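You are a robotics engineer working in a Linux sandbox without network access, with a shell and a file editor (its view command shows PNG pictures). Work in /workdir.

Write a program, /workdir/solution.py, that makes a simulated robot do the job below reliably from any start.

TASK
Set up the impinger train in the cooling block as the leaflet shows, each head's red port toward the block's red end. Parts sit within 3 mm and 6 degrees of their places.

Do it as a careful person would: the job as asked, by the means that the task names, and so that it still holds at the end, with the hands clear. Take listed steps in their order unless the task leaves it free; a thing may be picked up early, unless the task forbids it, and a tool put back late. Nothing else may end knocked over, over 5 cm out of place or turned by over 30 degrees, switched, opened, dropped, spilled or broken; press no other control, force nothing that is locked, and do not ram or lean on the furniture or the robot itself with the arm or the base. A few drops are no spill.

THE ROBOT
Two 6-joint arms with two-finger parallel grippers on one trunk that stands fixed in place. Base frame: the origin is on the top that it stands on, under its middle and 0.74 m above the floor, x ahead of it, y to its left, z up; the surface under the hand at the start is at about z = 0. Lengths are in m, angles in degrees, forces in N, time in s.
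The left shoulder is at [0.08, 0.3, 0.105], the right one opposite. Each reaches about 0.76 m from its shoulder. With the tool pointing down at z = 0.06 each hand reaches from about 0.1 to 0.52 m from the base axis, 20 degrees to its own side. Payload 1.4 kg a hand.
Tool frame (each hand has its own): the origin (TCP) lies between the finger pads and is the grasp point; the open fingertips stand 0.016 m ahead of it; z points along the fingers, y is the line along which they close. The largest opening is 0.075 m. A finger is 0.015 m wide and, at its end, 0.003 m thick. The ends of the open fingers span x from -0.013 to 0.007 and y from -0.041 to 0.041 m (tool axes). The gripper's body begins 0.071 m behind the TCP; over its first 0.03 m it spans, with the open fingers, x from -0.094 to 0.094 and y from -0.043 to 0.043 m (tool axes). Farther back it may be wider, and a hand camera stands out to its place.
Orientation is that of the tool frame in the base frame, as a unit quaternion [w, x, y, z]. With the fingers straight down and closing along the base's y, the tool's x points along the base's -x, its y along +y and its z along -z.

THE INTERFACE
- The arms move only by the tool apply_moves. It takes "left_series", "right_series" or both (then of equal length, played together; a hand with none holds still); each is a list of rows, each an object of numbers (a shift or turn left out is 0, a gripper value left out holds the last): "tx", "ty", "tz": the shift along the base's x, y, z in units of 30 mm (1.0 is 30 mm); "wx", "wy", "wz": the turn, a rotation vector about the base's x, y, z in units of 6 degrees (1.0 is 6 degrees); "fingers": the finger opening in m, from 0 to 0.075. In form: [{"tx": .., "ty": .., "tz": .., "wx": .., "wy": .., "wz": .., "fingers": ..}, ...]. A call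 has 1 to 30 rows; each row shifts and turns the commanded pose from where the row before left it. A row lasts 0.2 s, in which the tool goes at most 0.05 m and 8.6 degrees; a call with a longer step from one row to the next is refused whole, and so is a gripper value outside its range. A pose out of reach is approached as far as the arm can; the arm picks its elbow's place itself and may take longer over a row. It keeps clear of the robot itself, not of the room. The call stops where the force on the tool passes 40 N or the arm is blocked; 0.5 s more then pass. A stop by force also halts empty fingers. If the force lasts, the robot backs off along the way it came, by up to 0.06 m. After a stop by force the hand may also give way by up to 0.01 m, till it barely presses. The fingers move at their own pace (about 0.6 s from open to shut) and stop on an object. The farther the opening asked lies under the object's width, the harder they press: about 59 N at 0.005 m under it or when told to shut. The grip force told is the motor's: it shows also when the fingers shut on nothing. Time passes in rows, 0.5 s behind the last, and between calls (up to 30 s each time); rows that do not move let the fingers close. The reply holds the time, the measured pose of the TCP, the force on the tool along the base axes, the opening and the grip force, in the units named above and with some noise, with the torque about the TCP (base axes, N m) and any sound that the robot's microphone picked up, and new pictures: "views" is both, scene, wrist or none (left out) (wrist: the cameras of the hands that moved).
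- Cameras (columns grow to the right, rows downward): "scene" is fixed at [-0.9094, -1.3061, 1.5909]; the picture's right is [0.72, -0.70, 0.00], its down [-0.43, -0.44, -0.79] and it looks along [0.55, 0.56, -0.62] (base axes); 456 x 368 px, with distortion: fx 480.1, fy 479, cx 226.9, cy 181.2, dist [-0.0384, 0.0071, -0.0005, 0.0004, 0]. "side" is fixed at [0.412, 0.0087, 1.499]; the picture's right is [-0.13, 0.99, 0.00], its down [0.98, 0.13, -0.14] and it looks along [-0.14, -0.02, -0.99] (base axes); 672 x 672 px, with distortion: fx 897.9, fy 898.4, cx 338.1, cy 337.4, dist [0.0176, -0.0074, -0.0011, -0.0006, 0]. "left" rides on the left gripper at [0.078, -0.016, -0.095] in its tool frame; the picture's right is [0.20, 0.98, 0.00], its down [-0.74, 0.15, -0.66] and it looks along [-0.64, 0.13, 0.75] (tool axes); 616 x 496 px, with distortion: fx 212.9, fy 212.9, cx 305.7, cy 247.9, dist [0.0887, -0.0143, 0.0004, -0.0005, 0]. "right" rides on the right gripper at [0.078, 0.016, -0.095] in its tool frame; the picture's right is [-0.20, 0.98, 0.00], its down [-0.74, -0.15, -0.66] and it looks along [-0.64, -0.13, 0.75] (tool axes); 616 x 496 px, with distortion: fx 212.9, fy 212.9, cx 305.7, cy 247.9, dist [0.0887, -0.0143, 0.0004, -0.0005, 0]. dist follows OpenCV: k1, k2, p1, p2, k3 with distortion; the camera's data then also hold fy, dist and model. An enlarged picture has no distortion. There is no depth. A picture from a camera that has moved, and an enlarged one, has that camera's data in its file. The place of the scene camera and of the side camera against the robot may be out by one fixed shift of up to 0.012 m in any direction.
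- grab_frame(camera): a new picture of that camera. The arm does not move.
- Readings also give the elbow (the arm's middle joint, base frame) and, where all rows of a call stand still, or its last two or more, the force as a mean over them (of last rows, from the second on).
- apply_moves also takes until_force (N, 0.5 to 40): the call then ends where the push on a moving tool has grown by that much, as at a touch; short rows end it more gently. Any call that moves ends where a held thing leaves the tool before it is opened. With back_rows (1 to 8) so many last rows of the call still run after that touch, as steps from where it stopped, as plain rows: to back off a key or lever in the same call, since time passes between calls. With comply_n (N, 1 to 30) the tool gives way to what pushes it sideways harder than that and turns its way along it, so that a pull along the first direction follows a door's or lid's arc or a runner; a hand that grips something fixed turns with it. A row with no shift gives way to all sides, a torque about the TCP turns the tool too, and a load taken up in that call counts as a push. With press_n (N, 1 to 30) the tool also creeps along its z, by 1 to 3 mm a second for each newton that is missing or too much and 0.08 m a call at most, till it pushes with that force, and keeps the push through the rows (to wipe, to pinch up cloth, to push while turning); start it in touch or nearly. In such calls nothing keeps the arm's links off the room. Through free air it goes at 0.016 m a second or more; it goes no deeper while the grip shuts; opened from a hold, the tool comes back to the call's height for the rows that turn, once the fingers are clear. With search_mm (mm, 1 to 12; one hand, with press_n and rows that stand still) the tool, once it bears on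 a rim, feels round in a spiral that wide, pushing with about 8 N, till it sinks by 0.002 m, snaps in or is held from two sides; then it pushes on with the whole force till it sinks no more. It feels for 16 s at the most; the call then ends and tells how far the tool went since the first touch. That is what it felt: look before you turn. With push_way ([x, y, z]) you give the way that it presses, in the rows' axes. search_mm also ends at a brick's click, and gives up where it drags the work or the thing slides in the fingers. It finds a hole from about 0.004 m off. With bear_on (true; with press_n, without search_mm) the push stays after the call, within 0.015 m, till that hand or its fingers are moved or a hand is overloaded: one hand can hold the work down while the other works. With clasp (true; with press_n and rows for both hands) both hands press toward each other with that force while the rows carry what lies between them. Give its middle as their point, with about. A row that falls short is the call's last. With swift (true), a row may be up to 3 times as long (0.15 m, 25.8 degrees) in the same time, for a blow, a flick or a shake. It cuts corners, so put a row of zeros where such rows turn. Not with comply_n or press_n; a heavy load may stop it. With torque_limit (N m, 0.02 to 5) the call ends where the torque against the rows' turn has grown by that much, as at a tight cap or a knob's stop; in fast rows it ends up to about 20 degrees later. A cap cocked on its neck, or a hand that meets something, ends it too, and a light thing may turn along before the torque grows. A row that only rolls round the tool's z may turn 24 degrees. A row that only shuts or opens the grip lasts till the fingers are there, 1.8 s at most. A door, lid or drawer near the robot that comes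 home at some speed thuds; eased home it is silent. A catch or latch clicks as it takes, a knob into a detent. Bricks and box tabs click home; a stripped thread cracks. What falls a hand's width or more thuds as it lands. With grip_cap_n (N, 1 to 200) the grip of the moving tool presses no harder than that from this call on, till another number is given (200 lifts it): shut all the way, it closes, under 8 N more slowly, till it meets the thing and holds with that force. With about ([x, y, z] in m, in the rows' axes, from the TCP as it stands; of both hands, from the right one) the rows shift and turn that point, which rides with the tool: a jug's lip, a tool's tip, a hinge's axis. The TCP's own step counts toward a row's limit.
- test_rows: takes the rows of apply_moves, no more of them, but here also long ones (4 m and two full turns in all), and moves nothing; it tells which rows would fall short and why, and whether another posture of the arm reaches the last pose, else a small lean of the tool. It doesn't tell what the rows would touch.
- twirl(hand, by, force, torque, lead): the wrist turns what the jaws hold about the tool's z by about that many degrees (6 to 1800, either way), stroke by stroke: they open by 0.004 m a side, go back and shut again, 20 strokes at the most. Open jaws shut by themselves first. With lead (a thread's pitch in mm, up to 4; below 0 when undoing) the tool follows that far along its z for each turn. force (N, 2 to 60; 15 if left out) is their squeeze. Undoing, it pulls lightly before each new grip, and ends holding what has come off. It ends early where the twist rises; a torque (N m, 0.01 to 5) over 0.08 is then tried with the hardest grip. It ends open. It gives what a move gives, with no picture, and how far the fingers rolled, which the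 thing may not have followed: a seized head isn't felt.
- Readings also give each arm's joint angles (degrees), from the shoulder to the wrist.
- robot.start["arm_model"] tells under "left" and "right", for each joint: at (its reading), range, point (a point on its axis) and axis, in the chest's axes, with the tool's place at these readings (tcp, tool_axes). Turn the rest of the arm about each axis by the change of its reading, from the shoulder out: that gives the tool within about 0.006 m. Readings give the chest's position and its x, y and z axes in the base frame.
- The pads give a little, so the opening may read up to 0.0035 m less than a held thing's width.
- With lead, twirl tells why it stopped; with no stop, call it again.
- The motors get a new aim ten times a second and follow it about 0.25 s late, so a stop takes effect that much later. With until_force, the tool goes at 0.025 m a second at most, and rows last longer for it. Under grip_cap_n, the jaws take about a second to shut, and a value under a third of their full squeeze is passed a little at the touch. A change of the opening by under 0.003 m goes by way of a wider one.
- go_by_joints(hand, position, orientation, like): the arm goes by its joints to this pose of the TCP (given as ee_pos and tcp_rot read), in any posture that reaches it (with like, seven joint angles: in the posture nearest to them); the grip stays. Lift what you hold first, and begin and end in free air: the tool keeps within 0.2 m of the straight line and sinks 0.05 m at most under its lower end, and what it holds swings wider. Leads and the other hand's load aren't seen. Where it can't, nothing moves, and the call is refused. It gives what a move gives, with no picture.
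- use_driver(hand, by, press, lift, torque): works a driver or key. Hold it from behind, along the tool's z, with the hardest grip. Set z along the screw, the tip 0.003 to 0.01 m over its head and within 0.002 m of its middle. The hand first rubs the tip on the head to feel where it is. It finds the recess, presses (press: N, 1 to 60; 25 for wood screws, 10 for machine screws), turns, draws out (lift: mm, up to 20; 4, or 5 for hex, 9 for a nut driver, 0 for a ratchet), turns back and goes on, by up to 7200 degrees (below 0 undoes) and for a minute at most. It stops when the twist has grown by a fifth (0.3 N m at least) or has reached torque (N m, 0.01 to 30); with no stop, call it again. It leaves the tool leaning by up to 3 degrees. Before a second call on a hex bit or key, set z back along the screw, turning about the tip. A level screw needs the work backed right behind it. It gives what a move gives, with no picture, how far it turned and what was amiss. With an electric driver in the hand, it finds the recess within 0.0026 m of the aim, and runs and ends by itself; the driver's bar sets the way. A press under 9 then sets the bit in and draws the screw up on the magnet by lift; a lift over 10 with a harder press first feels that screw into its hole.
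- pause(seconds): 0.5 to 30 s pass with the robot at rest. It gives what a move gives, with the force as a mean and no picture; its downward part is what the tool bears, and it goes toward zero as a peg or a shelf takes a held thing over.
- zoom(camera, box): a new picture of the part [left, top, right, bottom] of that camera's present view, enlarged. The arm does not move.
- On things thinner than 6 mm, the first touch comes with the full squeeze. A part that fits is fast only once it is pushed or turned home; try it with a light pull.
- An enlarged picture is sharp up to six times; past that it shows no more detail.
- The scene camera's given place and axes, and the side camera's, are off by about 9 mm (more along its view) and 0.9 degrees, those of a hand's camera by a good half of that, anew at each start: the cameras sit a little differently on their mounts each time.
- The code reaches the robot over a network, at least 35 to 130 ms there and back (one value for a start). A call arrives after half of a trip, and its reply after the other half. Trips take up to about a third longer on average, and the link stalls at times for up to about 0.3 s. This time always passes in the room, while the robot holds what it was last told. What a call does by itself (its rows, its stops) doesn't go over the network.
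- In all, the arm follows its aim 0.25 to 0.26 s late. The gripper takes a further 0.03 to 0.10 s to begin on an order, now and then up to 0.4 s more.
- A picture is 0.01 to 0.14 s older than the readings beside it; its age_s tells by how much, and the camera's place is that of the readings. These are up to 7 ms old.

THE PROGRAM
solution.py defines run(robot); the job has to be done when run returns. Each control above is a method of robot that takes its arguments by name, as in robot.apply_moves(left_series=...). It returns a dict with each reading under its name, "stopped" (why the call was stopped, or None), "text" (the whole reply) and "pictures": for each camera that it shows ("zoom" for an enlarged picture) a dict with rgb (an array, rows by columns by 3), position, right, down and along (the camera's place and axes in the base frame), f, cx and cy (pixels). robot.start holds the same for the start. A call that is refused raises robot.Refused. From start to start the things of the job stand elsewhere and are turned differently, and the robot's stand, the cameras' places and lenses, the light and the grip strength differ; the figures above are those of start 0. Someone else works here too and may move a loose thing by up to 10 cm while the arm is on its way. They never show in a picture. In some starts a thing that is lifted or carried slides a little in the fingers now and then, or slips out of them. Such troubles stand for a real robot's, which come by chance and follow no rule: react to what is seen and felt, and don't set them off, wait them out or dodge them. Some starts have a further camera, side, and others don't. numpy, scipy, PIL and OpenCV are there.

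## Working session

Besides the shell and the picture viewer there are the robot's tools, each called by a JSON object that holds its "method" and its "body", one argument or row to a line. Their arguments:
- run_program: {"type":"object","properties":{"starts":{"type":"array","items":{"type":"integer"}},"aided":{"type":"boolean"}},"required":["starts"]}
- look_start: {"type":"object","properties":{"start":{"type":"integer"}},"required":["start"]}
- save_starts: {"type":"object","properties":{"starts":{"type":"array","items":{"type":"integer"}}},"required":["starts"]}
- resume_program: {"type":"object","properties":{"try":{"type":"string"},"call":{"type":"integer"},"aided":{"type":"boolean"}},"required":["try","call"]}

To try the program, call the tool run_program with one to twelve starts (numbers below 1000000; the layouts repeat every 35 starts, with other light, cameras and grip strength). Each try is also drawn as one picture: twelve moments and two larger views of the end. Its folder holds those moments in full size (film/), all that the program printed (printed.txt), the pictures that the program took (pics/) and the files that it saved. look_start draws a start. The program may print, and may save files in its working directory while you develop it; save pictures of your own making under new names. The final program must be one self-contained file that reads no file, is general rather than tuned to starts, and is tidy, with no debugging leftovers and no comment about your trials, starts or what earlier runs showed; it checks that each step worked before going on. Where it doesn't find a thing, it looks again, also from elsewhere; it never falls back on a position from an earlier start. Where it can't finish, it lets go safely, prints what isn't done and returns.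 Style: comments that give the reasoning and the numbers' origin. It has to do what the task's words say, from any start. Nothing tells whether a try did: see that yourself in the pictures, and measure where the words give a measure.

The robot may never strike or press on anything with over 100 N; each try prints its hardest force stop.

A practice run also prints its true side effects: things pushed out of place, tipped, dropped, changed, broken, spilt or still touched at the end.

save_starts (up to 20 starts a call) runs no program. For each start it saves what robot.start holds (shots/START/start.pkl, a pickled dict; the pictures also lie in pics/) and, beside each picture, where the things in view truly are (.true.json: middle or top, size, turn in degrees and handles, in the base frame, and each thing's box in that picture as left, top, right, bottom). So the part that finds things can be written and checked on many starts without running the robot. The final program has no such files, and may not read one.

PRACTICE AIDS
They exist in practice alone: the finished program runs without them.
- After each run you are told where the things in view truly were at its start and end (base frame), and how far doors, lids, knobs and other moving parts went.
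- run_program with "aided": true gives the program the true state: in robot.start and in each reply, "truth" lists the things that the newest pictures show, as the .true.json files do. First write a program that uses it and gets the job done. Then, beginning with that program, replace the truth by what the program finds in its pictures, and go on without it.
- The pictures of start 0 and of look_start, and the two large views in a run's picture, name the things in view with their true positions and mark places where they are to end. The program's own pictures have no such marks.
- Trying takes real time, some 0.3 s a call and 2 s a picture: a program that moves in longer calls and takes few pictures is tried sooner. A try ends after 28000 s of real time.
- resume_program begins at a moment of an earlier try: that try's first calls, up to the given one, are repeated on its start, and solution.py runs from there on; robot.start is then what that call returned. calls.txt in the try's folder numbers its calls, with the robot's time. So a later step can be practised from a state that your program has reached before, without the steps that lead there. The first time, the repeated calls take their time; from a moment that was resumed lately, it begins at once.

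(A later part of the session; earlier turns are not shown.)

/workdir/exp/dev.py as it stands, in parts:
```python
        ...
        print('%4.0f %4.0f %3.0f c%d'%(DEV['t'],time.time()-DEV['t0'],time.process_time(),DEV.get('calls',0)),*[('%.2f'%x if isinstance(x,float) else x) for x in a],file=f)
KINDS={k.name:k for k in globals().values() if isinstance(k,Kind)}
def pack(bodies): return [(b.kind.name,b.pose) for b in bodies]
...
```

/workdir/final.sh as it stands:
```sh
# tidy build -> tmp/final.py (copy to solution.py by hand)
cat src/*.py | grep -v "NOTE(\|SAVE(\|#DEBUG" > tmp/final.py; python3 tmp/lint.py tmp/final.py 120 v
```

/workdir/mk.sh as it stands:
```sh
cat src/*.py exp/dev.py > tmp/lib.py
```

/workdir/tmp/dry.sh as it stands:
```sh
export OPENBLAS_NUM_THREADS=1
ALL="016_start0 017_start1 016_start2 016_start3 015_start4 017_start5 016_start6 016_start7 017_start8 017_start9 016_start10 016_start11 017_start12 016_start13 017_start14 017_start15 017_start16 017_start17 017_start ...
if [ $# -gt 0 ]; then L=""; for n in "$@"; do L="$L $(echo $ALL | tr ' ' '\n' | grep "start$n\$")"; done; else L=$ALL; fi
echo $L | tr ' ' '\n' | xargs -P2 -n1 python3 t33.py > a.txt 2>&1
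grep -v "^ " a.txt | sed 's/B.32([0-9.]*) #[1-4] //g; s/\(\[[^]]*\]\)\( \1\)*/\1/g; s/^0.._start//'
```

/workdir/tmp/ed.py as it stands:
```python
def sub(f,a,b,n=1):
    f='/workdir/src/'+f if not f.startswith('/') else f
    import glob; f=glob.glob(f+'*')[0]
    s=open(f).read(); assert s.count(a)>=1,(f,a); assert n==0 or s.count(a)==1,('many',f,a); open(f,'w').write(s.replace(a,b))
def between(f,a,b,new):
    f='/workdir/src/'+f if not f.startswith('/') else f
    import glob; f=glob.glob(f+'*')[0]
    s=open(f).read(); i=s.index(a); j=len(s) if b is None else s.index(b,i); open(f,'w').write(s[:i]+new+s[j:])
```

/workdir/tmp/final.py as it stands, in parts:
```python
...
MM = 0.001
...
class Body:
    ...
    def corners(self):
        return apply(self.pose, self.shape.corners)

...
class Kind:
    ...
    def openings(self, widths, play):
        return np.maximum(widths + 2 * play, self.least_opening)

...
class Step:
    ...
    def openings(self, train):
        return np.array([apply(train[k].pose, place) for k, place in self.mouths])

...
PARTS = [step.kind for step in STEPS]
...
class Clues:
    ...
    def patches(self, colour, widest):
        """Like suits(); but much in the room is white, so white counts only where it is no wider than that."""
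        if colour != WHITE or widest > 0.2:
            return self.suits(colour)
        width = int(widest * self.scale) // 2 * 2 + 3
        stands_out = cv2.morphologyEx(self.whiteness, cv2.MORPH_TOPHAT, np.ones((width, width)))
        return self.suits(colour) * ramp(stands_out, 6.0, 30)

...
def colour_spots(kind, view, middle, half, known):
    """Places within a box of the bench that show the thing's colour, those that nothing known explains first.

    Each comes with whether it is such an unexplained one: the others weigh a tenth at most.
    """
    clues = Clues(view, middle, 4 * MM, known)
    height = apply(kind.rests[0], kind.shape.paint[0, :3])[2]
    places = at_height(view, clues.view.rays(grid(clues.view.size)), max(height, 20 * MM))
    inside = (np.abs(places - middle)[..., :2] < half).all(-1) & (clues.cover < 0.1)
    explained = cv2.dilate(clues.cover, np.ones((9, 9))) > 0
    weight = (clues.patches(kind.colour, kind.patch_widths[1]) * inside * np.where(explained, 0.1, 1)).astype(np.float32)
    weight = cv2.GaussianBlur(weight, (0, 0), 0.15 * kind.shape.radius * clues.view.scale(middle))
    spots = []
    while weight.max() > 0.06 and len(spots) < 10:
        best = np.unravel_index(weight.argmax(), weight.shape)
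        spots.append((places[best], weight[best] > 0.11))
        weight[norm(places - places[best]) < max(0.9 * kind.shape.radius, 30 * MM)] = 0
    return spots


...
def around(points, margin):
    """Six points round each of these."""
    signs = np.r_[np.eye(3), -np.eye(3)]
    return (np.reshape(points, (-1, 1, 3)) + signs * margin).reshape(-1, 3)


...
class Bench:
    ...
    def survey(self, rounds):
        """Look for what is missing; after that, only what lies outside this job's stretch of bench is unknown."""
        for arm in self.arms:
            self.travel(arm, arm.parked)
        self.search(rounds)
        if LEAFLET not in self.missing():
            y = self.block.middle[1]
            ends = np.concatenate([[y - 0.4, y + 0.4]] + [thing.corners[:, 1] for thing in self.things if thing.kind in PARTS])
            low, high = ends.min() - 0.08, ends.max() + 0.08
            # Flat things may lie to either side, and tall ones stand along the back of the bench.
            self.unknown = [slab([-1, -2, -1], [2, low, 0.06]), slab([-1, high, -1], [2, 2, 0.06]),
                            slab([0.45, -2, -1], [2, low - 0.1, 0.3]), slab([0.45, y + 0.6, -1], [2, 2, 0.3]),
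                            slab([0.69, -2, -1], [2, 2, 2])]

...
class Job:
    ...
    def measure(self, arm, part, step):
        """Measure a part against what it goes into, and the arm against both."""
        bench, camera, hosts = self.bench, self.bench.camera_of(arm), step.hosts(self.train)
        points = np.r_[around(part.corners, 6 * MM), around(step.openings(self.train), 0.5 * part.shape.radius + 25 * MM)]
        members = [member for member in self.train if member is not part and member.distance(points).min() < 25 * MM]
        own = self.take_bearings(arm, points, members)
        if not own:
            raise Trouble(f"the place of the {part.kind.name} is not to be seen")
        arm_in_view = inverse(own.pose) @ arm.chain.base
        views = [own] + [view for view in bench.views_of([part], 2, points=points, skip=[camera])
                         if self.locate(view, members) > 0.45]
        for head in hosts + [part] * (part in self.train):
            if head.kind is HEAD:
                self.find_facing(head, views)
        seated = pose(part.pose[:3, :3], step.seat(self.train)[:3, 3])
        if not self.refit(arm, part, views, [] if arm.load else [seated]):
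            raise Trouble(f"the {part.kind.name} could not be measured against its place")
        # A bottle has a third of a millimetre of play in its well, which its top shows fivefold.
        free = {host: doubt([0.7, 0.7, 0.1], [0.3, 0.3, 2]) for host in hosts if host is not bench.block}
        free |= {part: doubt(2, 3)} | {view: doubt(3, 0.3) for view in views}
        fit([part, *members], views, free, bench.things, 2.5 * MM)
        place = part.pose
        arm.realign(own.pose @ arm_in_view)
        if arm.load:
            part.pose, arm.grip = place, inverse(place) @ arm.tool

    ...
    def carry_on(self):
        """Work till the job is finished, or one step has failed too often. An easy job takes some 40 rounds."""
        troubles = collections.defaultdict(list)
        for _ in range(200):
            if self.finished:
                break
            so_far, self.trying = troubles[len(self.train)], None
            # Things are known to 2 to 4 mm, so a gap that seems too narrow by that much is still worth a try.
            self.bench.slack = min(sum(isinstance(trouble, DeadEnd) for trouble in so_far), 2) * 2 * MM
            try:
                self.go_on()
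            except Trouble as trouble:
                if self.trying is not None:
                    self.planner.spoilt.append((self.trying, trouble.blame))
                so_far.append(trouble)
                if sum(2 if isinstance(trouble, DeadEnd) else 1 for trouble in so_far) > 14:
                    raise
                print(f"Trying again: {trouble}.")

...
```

```bash
cd /workdir/tmp; cat > tidy3.py <<'EOF'
from ed import *
sub('45_','''    weight = (clues.patches(kind.colour, kind.patch_widths[1]) * inside * np.where(explained, 0.1, 1)).astype(np.float32)
    weight = cv2.GaussianBlur(weight, (0, 0),''','''    weight = clues.patches(kind.colour, kind.patch_widths[1]) * inside * np.where(explained, 0.1, 1)
    weight = cv2.GaussianBlur(weight.astype(np.float32), (0, 0),''')
sub('60_','''            ends = np.concatenate([[y - 0.4, y + 0.4]] + [thing.corners[:, 1] for thing in self.things if thing.kind in PARTS])
''','''            parts = [thing.corners[:, 1] for thing in self.things if thing.kind in PARTS]
            ends = np.concatenate([[y - 0.4, y + 0.4], *parts])
''')
sub('80_','''        points = np.r_[around(part.corners, 6 * MM), around(step.openings(self.train), 0.5 * part.shape.radius + 25 * MM)]
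''','''        mouths = around(step.openings(self.train), 0.5 * part.shape.radius + 25 * MM)
        points = np.r_[around(part.corners, 6 * MM), mouths]
''')
sub('80_','''        """Work till the job is finished, or one step has failed too often. An easy job takes some 40 rounds."""
''','''        """Work till the job is finished, or till one step has failed too often."""
''')
sub('80_','''        for _ in range(200):
''','''        for _ in range(200):  # 13 parts take 26 rounds; the rest is for detours, turns and mishaps
''')
EOF
python3 tidy3.py; cd ..; sh final.sh; cat > tmp/astdiff.py <<'EOF'
import ast,sys,difflib
def lines(f):
    t=ast.parse(open(f).read())
    for n in ast.walk(t):
        if isinstance(n,(ast.FunctionDef,ast.ClassDef,ast.Module)) and ast.get_docstring(n): n.body=n.body[1:] or [ast.Pass()]
    return ast.unparse(t).split('\n')
for l in difflib.unified_diff(lines(sys.argv[1]),lines(sys.argv[2]),n=0,lineterm=''):
    if not l.startswith('@@'): print(l[0],l[1:].strip()[:200])
EOF
python3 tmp/astdiff.py tmp/plain.py tmp/final.py; tail -14 tmp/final.py
```

```text
unused top []
unused attrs []
2813 lines; 0 over 120
- --
+ ++
- FINGER_FACE = np.array([[x, 0, z] for z in np.arange(17.5, -50, -2) for x in np.arange(8, finger_back(z) - 3, -2)]) * MM
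+ FINGER_FACE = MM * np.array([[x, 0, z] for z in np.arange(17.5, -50, -2) for x in np.arange(8, finger_back(z) - 3, -2)])
- self.grip_costs += 1.5 * ramp(norm(unit(self.grips[:, :3] @ [0.078, 0, -0.095, 1] - self.shape.middle)[:, :2]), 0.45, 0.15)
+ eyes = self.grips[:, :3] @ [0.078, 0, -0.095, 1]
+ self.grip_costs += 1.5 * ramp(norm(unit(eyes - self.shape.middle)[:, :2]), 0.45, 0.15)
- self.colour, self.patch_widths = (int(self.shape.paint[0, 7]), patch_widths)
+ self.colour = int(self.shape.paint[0, 7])
+ self.patch_widths = patch_widths
- self.enters, self.clears = (enters * MM, clears * MM)
+ self.enters = enters * MM
+ self.clears = clears * MM
- BLUE_BOTTLE, YELLOW_BOTTLE, ORANGE_BOTTLE = BOTTLES = [Kind(name + ' bottle', bottle_shape(colour), ROUND, [attitudes(360), attitudes(8, [90])], grips([0, 0, 90], EY, 32, LEANS, [2, 7]), [attitudes(36
- HEAD = Kind('head', head_shape(), ONE_WAY, [attitudes(8, [77, 90, 104, 117, 132], [-30, 0, 30, 90]), attitudes(15, [180], upto=180)], [hold for side in (1, -1) for hold in grips([0, 0, -8.5], EX * sid
- BRIDGE = Kind('bridge', bridge_shape(), TWOFOLD, [attitudes(8, [0, 180], upto=180), attitudes(8, [20, 86])], grips([0, 0, 40], EY, 13, LEANS, [4, 9, 13]) + grips([0, 0, 24], EX, 2 * LEG + 8, LEANS, [1
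+ BOTTLES = [Kind(name + ' bottle', bottle_shape(colour), ROUND, [attitudes(360), attitudes(8, [90])], grips([0, 0, 90], EY, 32, LEANS, [2, 7]), [attitudes(360)], fine=2, crisp=0.75, twins=[end_for_end(
+ HEAD_GRIPS = [hold for side in (1, -1) for hold in grips([0, 0, -8.5], EX * side, 42, ALL_ROUND, [4, 9]) + grips([0, 0, -6], EY * side, 21, LEANS, [9], 0.3) + grips([0, 0, -19], EY * side, 36, ALL_ROU
+ HEAD = Kind('head', head_shape(), ONE_WAY, [attitudes(8, [77, 90, 104, 117, 132], [-30, 0, 30, 90]), attitudes(15, [180], upto=180)], HEAD_GRIPS, [attitudes(30, [90], [0, 180])], fine=2.5, crisp=0.83,
+ BRIDGE_GRIPS = grips([0, 0, 40], EY, 13, LEANS, [4, 9, 13]) + grips([0, 0, 24], EX, 2 * LEG + 8, LEANS, [12, 14.5], 1) + [hold for side in (1, -1) for hold in grips([0, 0, 40], EZ * side, 13, range(-3
+ BRIDGE = Kind('bridge', bridge_shape(), TWOFOLD, [attitudes(8, [0, 180], upto=180), attitudes(8, [20, 86])], BRIDGE_GRIPS, [attitudes(30, upto=180), attitudes(30, [86])], fine=1.8, crisp=0.62)
- STEPS = [Step(kind, [(0, [x, 0, 40])], 40 - WELL_FLOOR, 34, 34) for kind, x in zip([BLUE_BOTTLE, *BOTTLES], WELLS)] + [Step(HEAD, [(k, [0, 0, BOTTLE_TALL])], -HEAD_SEAT, 11, 86) for k in (1, 2, 3, 4)]
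+ STEPS = [Step(kind, [(0, [x, 0, 40])], 40 - WELL_FLOOR, 34, 34) for kind, x in zip(BOTTLES[:1] + BOTTLES, WELLS)] + [Step(HEAD, [(k, [0, 0, BOTTLE_TALL])], -HEAD_SEAT, 11, 86) for k in (1, 2, 3, 4)] +
- table[PINK], table[SKY] = (tint(355, 12, 20, 0.12, 0.22), tint(222, 18, 35, 0.16, 0.28))
+ table[PINK] = tint(355, 12, 20, 0.12, 0.22)
+ table[SKY] = tint(222, 18, 35, 0.16, 0.28)
+ self.told = place
- spread = np.linalg.inv(matrix)
- return (found, {node: spread[slot[node], slot[node]] for node in free})
+ return found
- cover = np.zeros(rays.shape[:2], np.float32)
+ cover, still = (np.zeros(rays.shape[:2], np.float32), np.ones(rays.shape[:2], bool))
- still = cover >= cover.max() if z == self.HEIGHTS[0] else still
- return self.suits(colour) * ramp(cv2.morphologyEx(self.whiteness, cv2.MORPH_TOPHAT, np.ones((width, width))), 6.0, 30)
+ stands_out = cv2.morphologyEx(self.whiteness, cv2.MORPH_TOPHAT, np.ones((width, width)))
+ return self.suits(colour) * ramp(stands_out, 6.0, 30)
- origin = (rays @ view.pose[:3, :3])[ray].astype(np.float32) * far[:, None].astype(np.float32) - dabs[rest, anchor]
+ origin = (rays @ view.pose[:3, :3])[ray].astype(np.float32) * far[:, None].astype(np.float32)
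+ origin -= dabs[rest, anchor]
- match = (straight[pixel] * (du * du - dv * dv) + slanted[pixel] * 2 * du * dv) / (du * du + dv * dv + 1e-09)
+ match = straight[pixel] * (du * du - dv * dv) + slanted[pixel] * 2 * du * dv
+ match /= du * du + dv * dv + 1e-09
- weight = (clues.patches(kind.colour, kind.patch_widths[1]) * inside * np.where(explained, 0.1, 1)).astype(np.float32)
- weight = cv2.GaussianBlur(weight, (0, 0), 0.15 * kind.shape.radius * clues.view.scale(middle))
+ weight = clues.patches(kind.colour, kind.patch_widths[1]) * inside * np.where(explained, 0.1, 1)
+ weight = cv2.GaussianBlur(weight.astype(np.float32), (0, 0), 0.15 * kind.shape.radius * clues.view.scale(middle))
- around = grid((3, 3)).reshape(-1, 2) - 1
+ nearby = grid((3, 3)).reshape(-1, 2) - 1
- shades = view.level(0)[v + around[:, 1], u + around[:, 0]]
+ shades = view.level(0)[v + nearby[:, 1], u + nearby[:, 0]]
- return float(min(1, main / 0.7) * (0.78 + 0.22 * np.mean([np.mean(marks) for marks in seen.values()] or [0.7])))
+ rest = np.mean([np.mean(marks) for marks in seen.values()] or [0.7])
+ return float(min(1, main / 0.7) * (0.78 + 0.22 * rest))
- view.screens, view.camera, view.told = (outlook.screens, self, told_pose(picture))
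+ view.screens, view.told = (outlook.screens, told_pose(picture))
- sway = axis_rot(2, rows * np.pi / 3)[:, 0] * radius * np.minimum(np.minimum(rows, rows[-1] - rows) / 3, 1)[:, None]
+ swell = np.minimum(np.minimum(rows, rows[-1] - rows) / 3, 1)
+ sway = axis_rot(2, rows * np.pi / 3)[:, 0] * radius * swell[:, None]
+ def load_poses(self, q):
+ return self.arm.chain.tool(q) @ inverse(self.arm.grip)
+ 
- balls = np.concatenate([balls, placed(self.arm.chain.tool(q) @ inverse(self.arm.grip), self.arm.load.shape.balls)], 1)
+ balls = np.concatenate([balls, placed(self.load_poses(q), self.arm.load.shape.balls)], 1)
- room = np.minimum(room, self.for_load(self.arm.load.kind, self.arm.chain.tool(q) @ inverse(self.arm.grip)))
+ room = np.minimum(room, self.for_load(self.arm.load.kind, self.load_poses(q)))
- result &= gauge(q, opening) > np.minimum(15 * MM, (tight + 0.15 * cdist(q * lever, ends * lever)).min(1))
+ opened_up = (tight + 0.15 * cdist(q * lever, ends * lever)).min(1)
+ result &= gauge(q, opening) > np.minimum(15 * MM, opened_up)
- self.things = [Body(MAST, pose())] + [Body(FOOT_PLATE, pose(position=arm.told.foot * [1, 1, 0])) for arm in self.arms]
+ self.things = [Body(MAST, pose())]
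+ self.things += [Body(FOOT_PLATE, pose(position=arm.told.foot * [1, 1, 0])) for arm in self.arms]
- self.make_way(arm, np.concatenate([np.linspace(a, b, 25) for a, b in zip([arm.q, *route], route)]), opening)
+ postures = np.concatenate([np.linspace(a, b, 25) for a, b in zip([arm.q, *route], route)])
+ self.make_way(arm, postures, opening)
- good *= (norm(sight) > near) & (norm(sight) < 2 * far) & (unit(sight)[:, 2] > 0.5 - 0.2 * helping) & (tools[:, 2, 3] > 0.05)
+ good *= (norm(sight) > near) & (norm(sight) < 2 * far) & (tools[:, 2, 3] > 0.05)
+ good *= unit(sight)[:, 2] > 0.5 - 0.2 * helping
- merit += 1.5 * np.abs(np.cross(unit(sight), unit((self.camera_of(other).outlook().eye - middle) * [1, 1, 0]))[:, 2])
+ other_sight = (self.camera_of(other).outlook().eye - middle) * [1, 1, 0]
+ merit += 1.5 * np.abs(np.cross(unit(sight), unit(other_sight))[:, 2])
- best = best[Room(arm, [Bulk(other.balls(other.q, other.opening)[::2] + [0, 0, 0, 0.07])]).for_others(q[best], None) > 0]
+ elbow_room = Bulk(other.balls(other.q, other.opening)[::2] + [0, 0, 0, 0.07])
+ best = best[Room(arm, [elbow_room]).for_others(q[best], None) > 0]
- if route:
- arm.follow(route) if helping else self.go(arm, route, None)
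+ if route and helping:
+ arm.follow(route)
+ elif route:
+ self.go(arm, route, None)
- shares = [support(fit([body], [view], {body: doubt(6, 0.5)}, reach=10 * MM)[0], body)[0] for body in tries]
+ shares = [support(fit([body], [view], {body: doubt(6, 0.5)}, reach=10 * MM), body)[0] for body in tries]
- view = camera.look(around(self.block.corners, span - 0.15) if self.block else spot + grid((3, 3)).reshape(-1, 2) @ [EX * 0.3, EY * span] - [0.3, span, 0])
+ if self.block:
+ view = camera.look(around(self.block.corners, span - 0.15))
+ else:
+ view = camera.look(spot + grid((3, 3)).reshape(-1, 2) @ [EX * 0.3, EY * span] - [0.3, span, 0])
- share, amount = support(fit([body], [view], {body: doubt(25, 4)}, reach=15 * MM)[0], body)
+ share, amount = support(fit([body], [view], {body: doubt(25, 4)}, reach=15 * MM), body)
+ enough = 0.35 if self.block and (not camera.arm) else 0.6
- for body in [body.at(body.pose @ twin) for body in guesses(BLOCK, view, spot, span, floors, [], 3) for twin in BLOCK.twins]:
- share, amount = support(fit([body], [view], {body: doubt(25, 4)}, reach=12 * MM)[0], body)
- if share > 0.55 and amount > (0.35 if self.block and (not camera.arm) else 0.6) and (colour_match(body, [view], []) > 0.48):
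+ for guess, twin in itertools.product(guesses(BLOCK, view, spot, span, floors, [], 3), BLOCK.twins):
+ body = guess.at(guess.pose @ twin)
+ share, amount = support(fit([body], [view], {body: doubt(25, 4)}, reach=12 * MM), body)
+ if share > 0.55 and amount > enough and (colour_match(body, [view], []) > 0.48):
- reach = norm(self.block.middle - arm.chain.foot)
- if count < 6 and self.take_vantage(arm, self.block.corners[1:8:2], 0.2, max(0.36, reach - 0.25), [self.block]):
+ far = max(0.36, norm(self.block.middle - arm.chain.foot) - 0.25)
+ if count < 6 and self.take_vantage(arm, self.block.corners[1:8:2], 0.2, far, [self.block]):
- rows.append(gap(tool, self.block.pose @ inverse(arm.mount @ seen)) / np.repeat([1 * MM, 0.25 * DEG], 3))
+ miss = gap(tool, self.block.pose @ inverse(arm.mount @ seen))
+ rows.append(miss / np.repeat([1 * MM, 0.25 * DEG], 3))
- left = misfits(least_squares(misfits, begin, x_scale=0.01, loss='soft_l1', f_scale=2, ftol=0.0001, max_nfev=30).x)
+ best = least_squares(misfits, begin, x_scale=0.01, loss='soft_l1', f_scale=2, ftol=0.0001, max_nfev=30)
+ misfits(best.x)
- found, _ = fit([body], views, {view: doubt(3, 0.1) for view in views[1:]} | {body: loose}, others, reach)
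+ found = fit([body], views, {view: doubt(3, 0.1) for view in views[1:]} | {body: loose}, others, reach)
- sight = np.linspace(at_height(views[0], unit(spot - views[0].eye), 0), spot + 0.12 * unit(views[0].eye - spot), 16)
+ ray = unit(spot - views[0].eye)
+ sight = np.linspace(at_height(views[0], ray, 0), spot - 0.12 * ray, 16)
- merit, body = self.best_fit([body.at(upright)], views, others, 3.5 * MM, doubt([8, 8, 2], [0.15, 0.15, 15]))
+ tie = doubt([8, 8, 2], [0.15, 0.15, 15])
+ merit, body = self.best_fit([body.at(upright)], views, others, 3.5 * MM, tie)
- for spot, strange in colour_spots(kind, view, middle, half, [t for t in self.things if t.kind not in plain]):
+ known = [thing for thing in self.things if thing.kind not in plain]
+ for spot, strange in colour_spots(kind, view, middle, half, known):
- ends = np.concatenate([[y - 0.4, y + 0.4]] + [thing.corners[:, 1] for thing in self.things if thing.kind in PARTS])
+ parts = [thing.corners[:, 1] for thing in self.things if thing.kind in PARTS]
+ ends = np.concatenate([[y - 0.4, y + 0.4], *parts])
- if camera.arm is None or (not camera.arm.load and self.take_vantage(camera.arm, around(middle, 0.15)[[0, 1, 3, 4]], 0.3, 0.5)):
+ rim = around(middle, 0.15)[[0, 1, 3, 4]]
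+ if camera.arm is None or (not camera.arm.load and self.take_vantage(camera.arm, rim, 0.3, 0.5)):
- ways = np.dstack([ways, np.clip(room / (3 * body.shape.radius), 0, 12 * DEG)])
- return ways[np.argsort(-worth)[:min((worth > worth.max() - 4 * MM).sum(), 3) if choosy else (worth > worth.max() - 0.5).sum()]]
+ leans = np.clip(room / (3 * body.shape.radius), 0, 12 * DEG)
+ count = min((worth > worth.max() - 4 * MM).sum(), 3) if choosy else (worth > worth.max() - 0.5).sum()
+ return np.dstack([ways, leans])[np.argsort(-worth)[:count]]
- room = kind.shape.distance(placed(kind.grips[k] @ SKEWS[1:], opened).reshape(-1, 4)[:, :3]).reshape(len(touched), -1)
+ skewed = placed(kind.grips[k] @ SKEWS[1:], opened).reshape(-1, 4)
+ room = kind.shape.distance(skewed[:, :3]).reshape(len(touched), -1)
- self.room, self.places, self.tools, self.widths, self.openings, self.ways = (room, places, tools, widths, openings, ways)
+ self.room, self.places, self.tools = (room, places, tools)
+ self.widths, self.openings, self.ways = (widths, openings, ways)
- tools, widths, openings, chain = (self.tools[at], self.widths[at[1]], self.openings[at[1]], self.room.arm.chain)
+ tools, widths, openings = (self.tools[at], self.widths[at[1]], self.openings[at[1]])
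+ chain = self.room.arm.chain
- cost[on] = np.maximum(cost[on], self.hindrance(self.room, chain.backed(tools[on], share * BACK_OFF), openings[on]))
+ backed = chain.backed(tools[on], share * BACK_OFF)
+ cost[on] = np.maximum(cost[on], self.hindrance(self.room, backed, openings[on]))
- self.spoilt, self.meant_for = ([], {})
+ self.spoilt = []
+ self.meant_for = {}
- rooms = [self.bench.room(arm, self.bench.others(body) if things is None else things) for arm in self.bench.arms]
+ things = self.bench.others(body) if things is None else things
+ rooms = [self.bench.room(arm, things) for arm in self.bench.arms]
- for poses, more in ((tools[:, ::8], 2 * play), (arm.chain.backed(tools[:, ::8]), 2 * play), (tools, 0)):
+ ends = tools[:, ::8]
+ for poses, more in ((ends, 2 * play), (arm.chain.backed(ends), 2 * play), (tools, 0)):
- cost += (self.holds(room, head, head.pose[None], None).base[0] + HEAD.grip_costs)[square] + 0.5 * (play < PLAY)
+ of_grips = self.holds(room, head, head.pose[None], None).base[0] + HEAD.grip_costs
+ cost += of_grips[square] + 0.5 * (play < PLAY)
- places = places[room.arm.chain.solve(places[:, None] @ kind.alike @ room.arm.grip)[1].max(1) > 3 * DEG][:600]
+ reach = room.arm.chain.solve(places[:, None] @ kind.alike @ room.arm.grip)[1].max(1)
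+ places = places[reach > 3 * DEG][:600]
- free = clearance(placed(places, kind.shape.balls), self.bench.others(room and body) + feet).min(1, initial=FAR) >= FAR
- return places[free][:90]
+ apart = clearance(placed(places, kind.shape.balls), self.bench.others(room and body) + feet)
+ return places[apart.min(1, initial=FAR) >= FAR][:90]
- rooms = [self.bench.room(arm, self.bench.others(body, *self.train) + self.foreseen(step)) for arm in self.bench.arms]
+ things = self.bench.others(body, *self.train) + self.foreseen(step)
+ rooms = [self.bench.room(arm, things) for arm in self.bench.arms]
- hold = best_of((cheapest(body.kind.grip_costs, start) for start in self.where_it_lies(body, fixed + train)))
+ starts = self.where_it_lies(body, fixed + train)
+ hold = best_of((cheapest(body.kind.grip_costs, start) for start in starts))
- ASKEW = 4 * DEG
+ ASTRAY, ASKEW = (2 * MM, 4 * DEG)
- return norm(part.pose[:3, 3] - seat[:3, 3]) < 2 * MM and angle_between(part.pose[:3, 2], seat[:3, 2]) < ASKEW
+ return norm(part.pose[:3, 3] - seat[:3, 3]) < ASTRAY and angle_between(part.pose[:3, 2], seat[:3, 2]) < ASKEW
- self.planner, self.train, self.within_reach, self.revisited = (None, [], set(), None)
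- self.unfound, self.twists, self.trying, self.finished = (0, collections.Counter(), None, False)
+ self.planner, self.train, self.finished = (None, [], False)
+ self.within_reach = set()
+ self.revisited = None
+ self.unfound = 0
+ self.twists = collections.Counter()
+ self.trying = None
- fixture = thing.kind not in PARTS
- merit, seen = bench.best_fit([thing.at(thing.pose)], [view], bench.others(thing), 6 * MM, tracked=fixture) if view else (0, None)
+ if not view:
+ continue
+ fixture, others = (thing.kind not in PARTS, bench.others(thing))
+ merit, seen = bench.best_fit([thing.at(thing.pose)], [view], others, 6 * MM, tracked=fixture)
- rounds = [bench.rng.normal(size=(10 if spread else 1, 6)) * free * np.repeat([0.7 * MM, 1.3 * DEG], 3) * spread for spread in (0, 0.6, 1.5, 3)]
+ usual = free * np.repeat([0.7 * MM, 1.3 * DEG], 3)
+ rounds = [bench.rng.normal(size=(10 if spread else 1, 6)) * usual * spread for spread in (0, 0.6, 1.5, 3)]
- found, _ = fit(members, [view], {view: doubt(3, 0.3)}, self.bench.things, 7 * MM)
+ found = fit(members, [view], {view: doubt(3, 0.3)}, self.bench.things, 7 * MM)
- view.pose, view.share = (best[1], best[0])
+ view.pose = best[1]
- points = np.r_[around(part.corners, 6 * MM), around(step.openings(self.train), 0.5 * part.shape.radius + 25 * MM)]
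+ mouths = around(step.openings(self.train), 0.5 * part.shape.radius + 25 * MM)
+ points = np.r_[around(part.corners, 6 * MM), mouths]
- if not self.refit(arm, part, views, [] if arm.load else [pose(part.pose[:3, :3], step.seat(self.train)[:3, 3])]):
+ seated = pose(part.pose[:3, :3], step.seat(self.train)[:3, 3])
+ if not self.refit(arm, part, views, [] if arm.load else [seated]):
- found, _ = fit([part, *members], views, free | {part: doubt(2, 3)} | {view: doubt(3, 0.3) for view in views}, bench.things, 2.5 * MM)
+ free |= {part: doubt(2, 3)} | {view: doubt(3, 0.3) for view in views}
+ fit([part, *members], views, free, bench.things, 2.5 * MM)
- outlook, mouths = (bench.camera_of(arm).outlook(), around(step.openings(self.train) + EZ * 15 * MM, 25 * MM))
+ outlook = bench.camera_of(arm).outlook()
+ mouths = around(step.openings(self.train) + EZ * 15 * MM, 25 * MM)
- hold = self.approach(body, hold, [*arm.chain.moved(hold.tool, hold.way_out), *arm.chain.way_back(hold.tool)])
+ lifted = arm.chain.moved(hold.tool, hold.way_out)
+ hold = self.approach(body, hold, [*lifted, *arm.chain.way_back(hold.tool)])
- room = self.bench.room(arm, self.bench.others(body)).for_arm(arm.chain.solve(arm.chain.way_back(tool))[0], hold.opening)[0]
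+ way_in = arm.chain.solve(arm.chain.way_back(tool))[0]
+ room = self.bench.room(arm, self.bench.others(body)).for_arm(way_in, hold.opening)[0]
- closing = grip[:3, :3].T @ plain[np.square((plain - grip) * [1, 1, 1, 30]).sum((1, 2)).argmin(), :3, 1]
+ nearest = plain[np.square((plain - grip) * [1, 1, 1, 30]).sum((1, 2)).argmin()]
+ closing = grip[:3, :3].T @ nearest[:3, 1]
+ def carry(self, hold):
+ arm = hold.arm
+ lifted = arm.chain.moved(hold.tool, hold.way_out)
+ hold = self.approach(arm.load, hold, [*arm.chain.way_back(hold.tool), *lifted])
+ self.find_load(arm, hold)
+ return hold
+ 
- hold = self.approach(part, hold, [*arm.chain.way_back(hold.tool), *arm.chain.moved(hold.tool, hold.way_out)])
- self.find_load(arm, hold)
+ hold = self.carry(hold)
- hold = self.approach(part, hold, [*arm.chain.way_back(hold.tool), *arm.chain.moved(hold.tool, hold.way_out)])
- self.find_load(arm, hold)
+ hold = self.carry(hold)
- ends = around(step.openings(self.train) + EZ * 8 * MM, 8 * MM)
- self.bench.take_vantage(self.bench.other_arm(arm), np.r_[ends, [part.middle]], 0.18, 0.35, [part, *step.hosts(self.train)], helping=True)
+ points = np.r_[around(step.openings(self.train) + EZ * 8 * MM, 8 * MM), [part.middle]]
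+ self.bench.take_vantage(self.bench.other_arm(arm), points, 0.18, 0.35, [part, *step.hosts(self.train)], helping=True)
- arc = pivot @ pose(axis_rot(2, np.linspace(0, angle, 2 + int(abs(angle) / (3 * DEG))))) @ inverse(pivot) @ arm.tool
+ angles = np.linspace(0, angle, 2 + int(abs(angle) / (3 * DEG)))
+ arc = pivot @ pose(axis_rot(2, angles)) @ inverse(pivot) @ arm.tool
+ print(f'Trying again: {trouble}.')
- job.stand_clear()
- print(f"Not done: {'; '.join(job.undone())}." if job.undone() else 'The impinger train is set up.')
+ finally:
+ job.stand_clear()
+ print(f"Not done: {'; '.join(job.undone())}." if job.undone() else 'The impinger train is set up.')
        left += [f"the head of step {k} is not turned to the red end" for k, part in enumerate(self.train)
                 if part.kind is HEAD and abs(self.planner.askew(part)) > ASKEW]
        return left if left or self.finished else ["the last check of the train is not made"]


def run(robot):
    job = Job(robot)
    try:
        job.work()
    except Trouble as trouble:
        print(f"Giving up: {trouble}.")
    finally:
        job.stand_clear()
        print(f"Not done: {'; '.join(job.undone())}." if job.undone() else "The impinger train is set up.")
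```

```bash
cd /workdir; sh mk.sh; cd tmp; time bash dry.sh 14 3
```

```text
Traceback (most recent call last):
KeyError: 'blue bottle'
Traceback (most recent call last):
KeyError: 'orange bottle'
real	0m2.175s
user	0m3.428s
sys	0m0.168s
```

```bash
cd /workdir; sed -i 's/^KINDS={k.name:k for k in globals().values() if/KINDS={k.name:k for k in [*globals().values(),*BOTTLES] if/' exp/dev.py; sh mk.sh; cd tmp; time bash dry.sh 14 3; cd ..; cp tmp/final.py solution.py; python3 -c "import solution"; grep -n -i "trial\|start [0-9]\|earlier run\|DEBUG\|NOTE\|open(\|pickle" solution.py | head
```

```text
14 OK 24s Ur13(5.3 c3) v Hl42(2.2) #5 T Hr42(3.4) #6(3.0) T Hr42(3.8) v Hl42(3.3) #7(3.1) T Hr6(4.4) v Hr42(3.2) #8(3.0) T Ur13(0.5) #9 Ur13(0.7) #10 Ul13(3.6) #11 Zl22(3.9 c2) #12 Nr8(1.5) #13
3 OK 31s Hr42(2.6) v Hl42(2.4) #5 T Hr6(4.3) v Hl42(2.7) #6(2.5) T Hr6(5.2) v Hl42(3.3) #7(3.1) T Hr42(5.3) v Hr42(3.1) #8(2.9) T Ul13(0.6) #9 Ur13(0.9) #10 Ul13(1.0) v Ur13(0.9) #11 Zr22(2.8) v Zr22(1.4) #12 Nr8(2.0) #13
real	0m32.627s
user	0m56.923s
sys	0m0.425s
```

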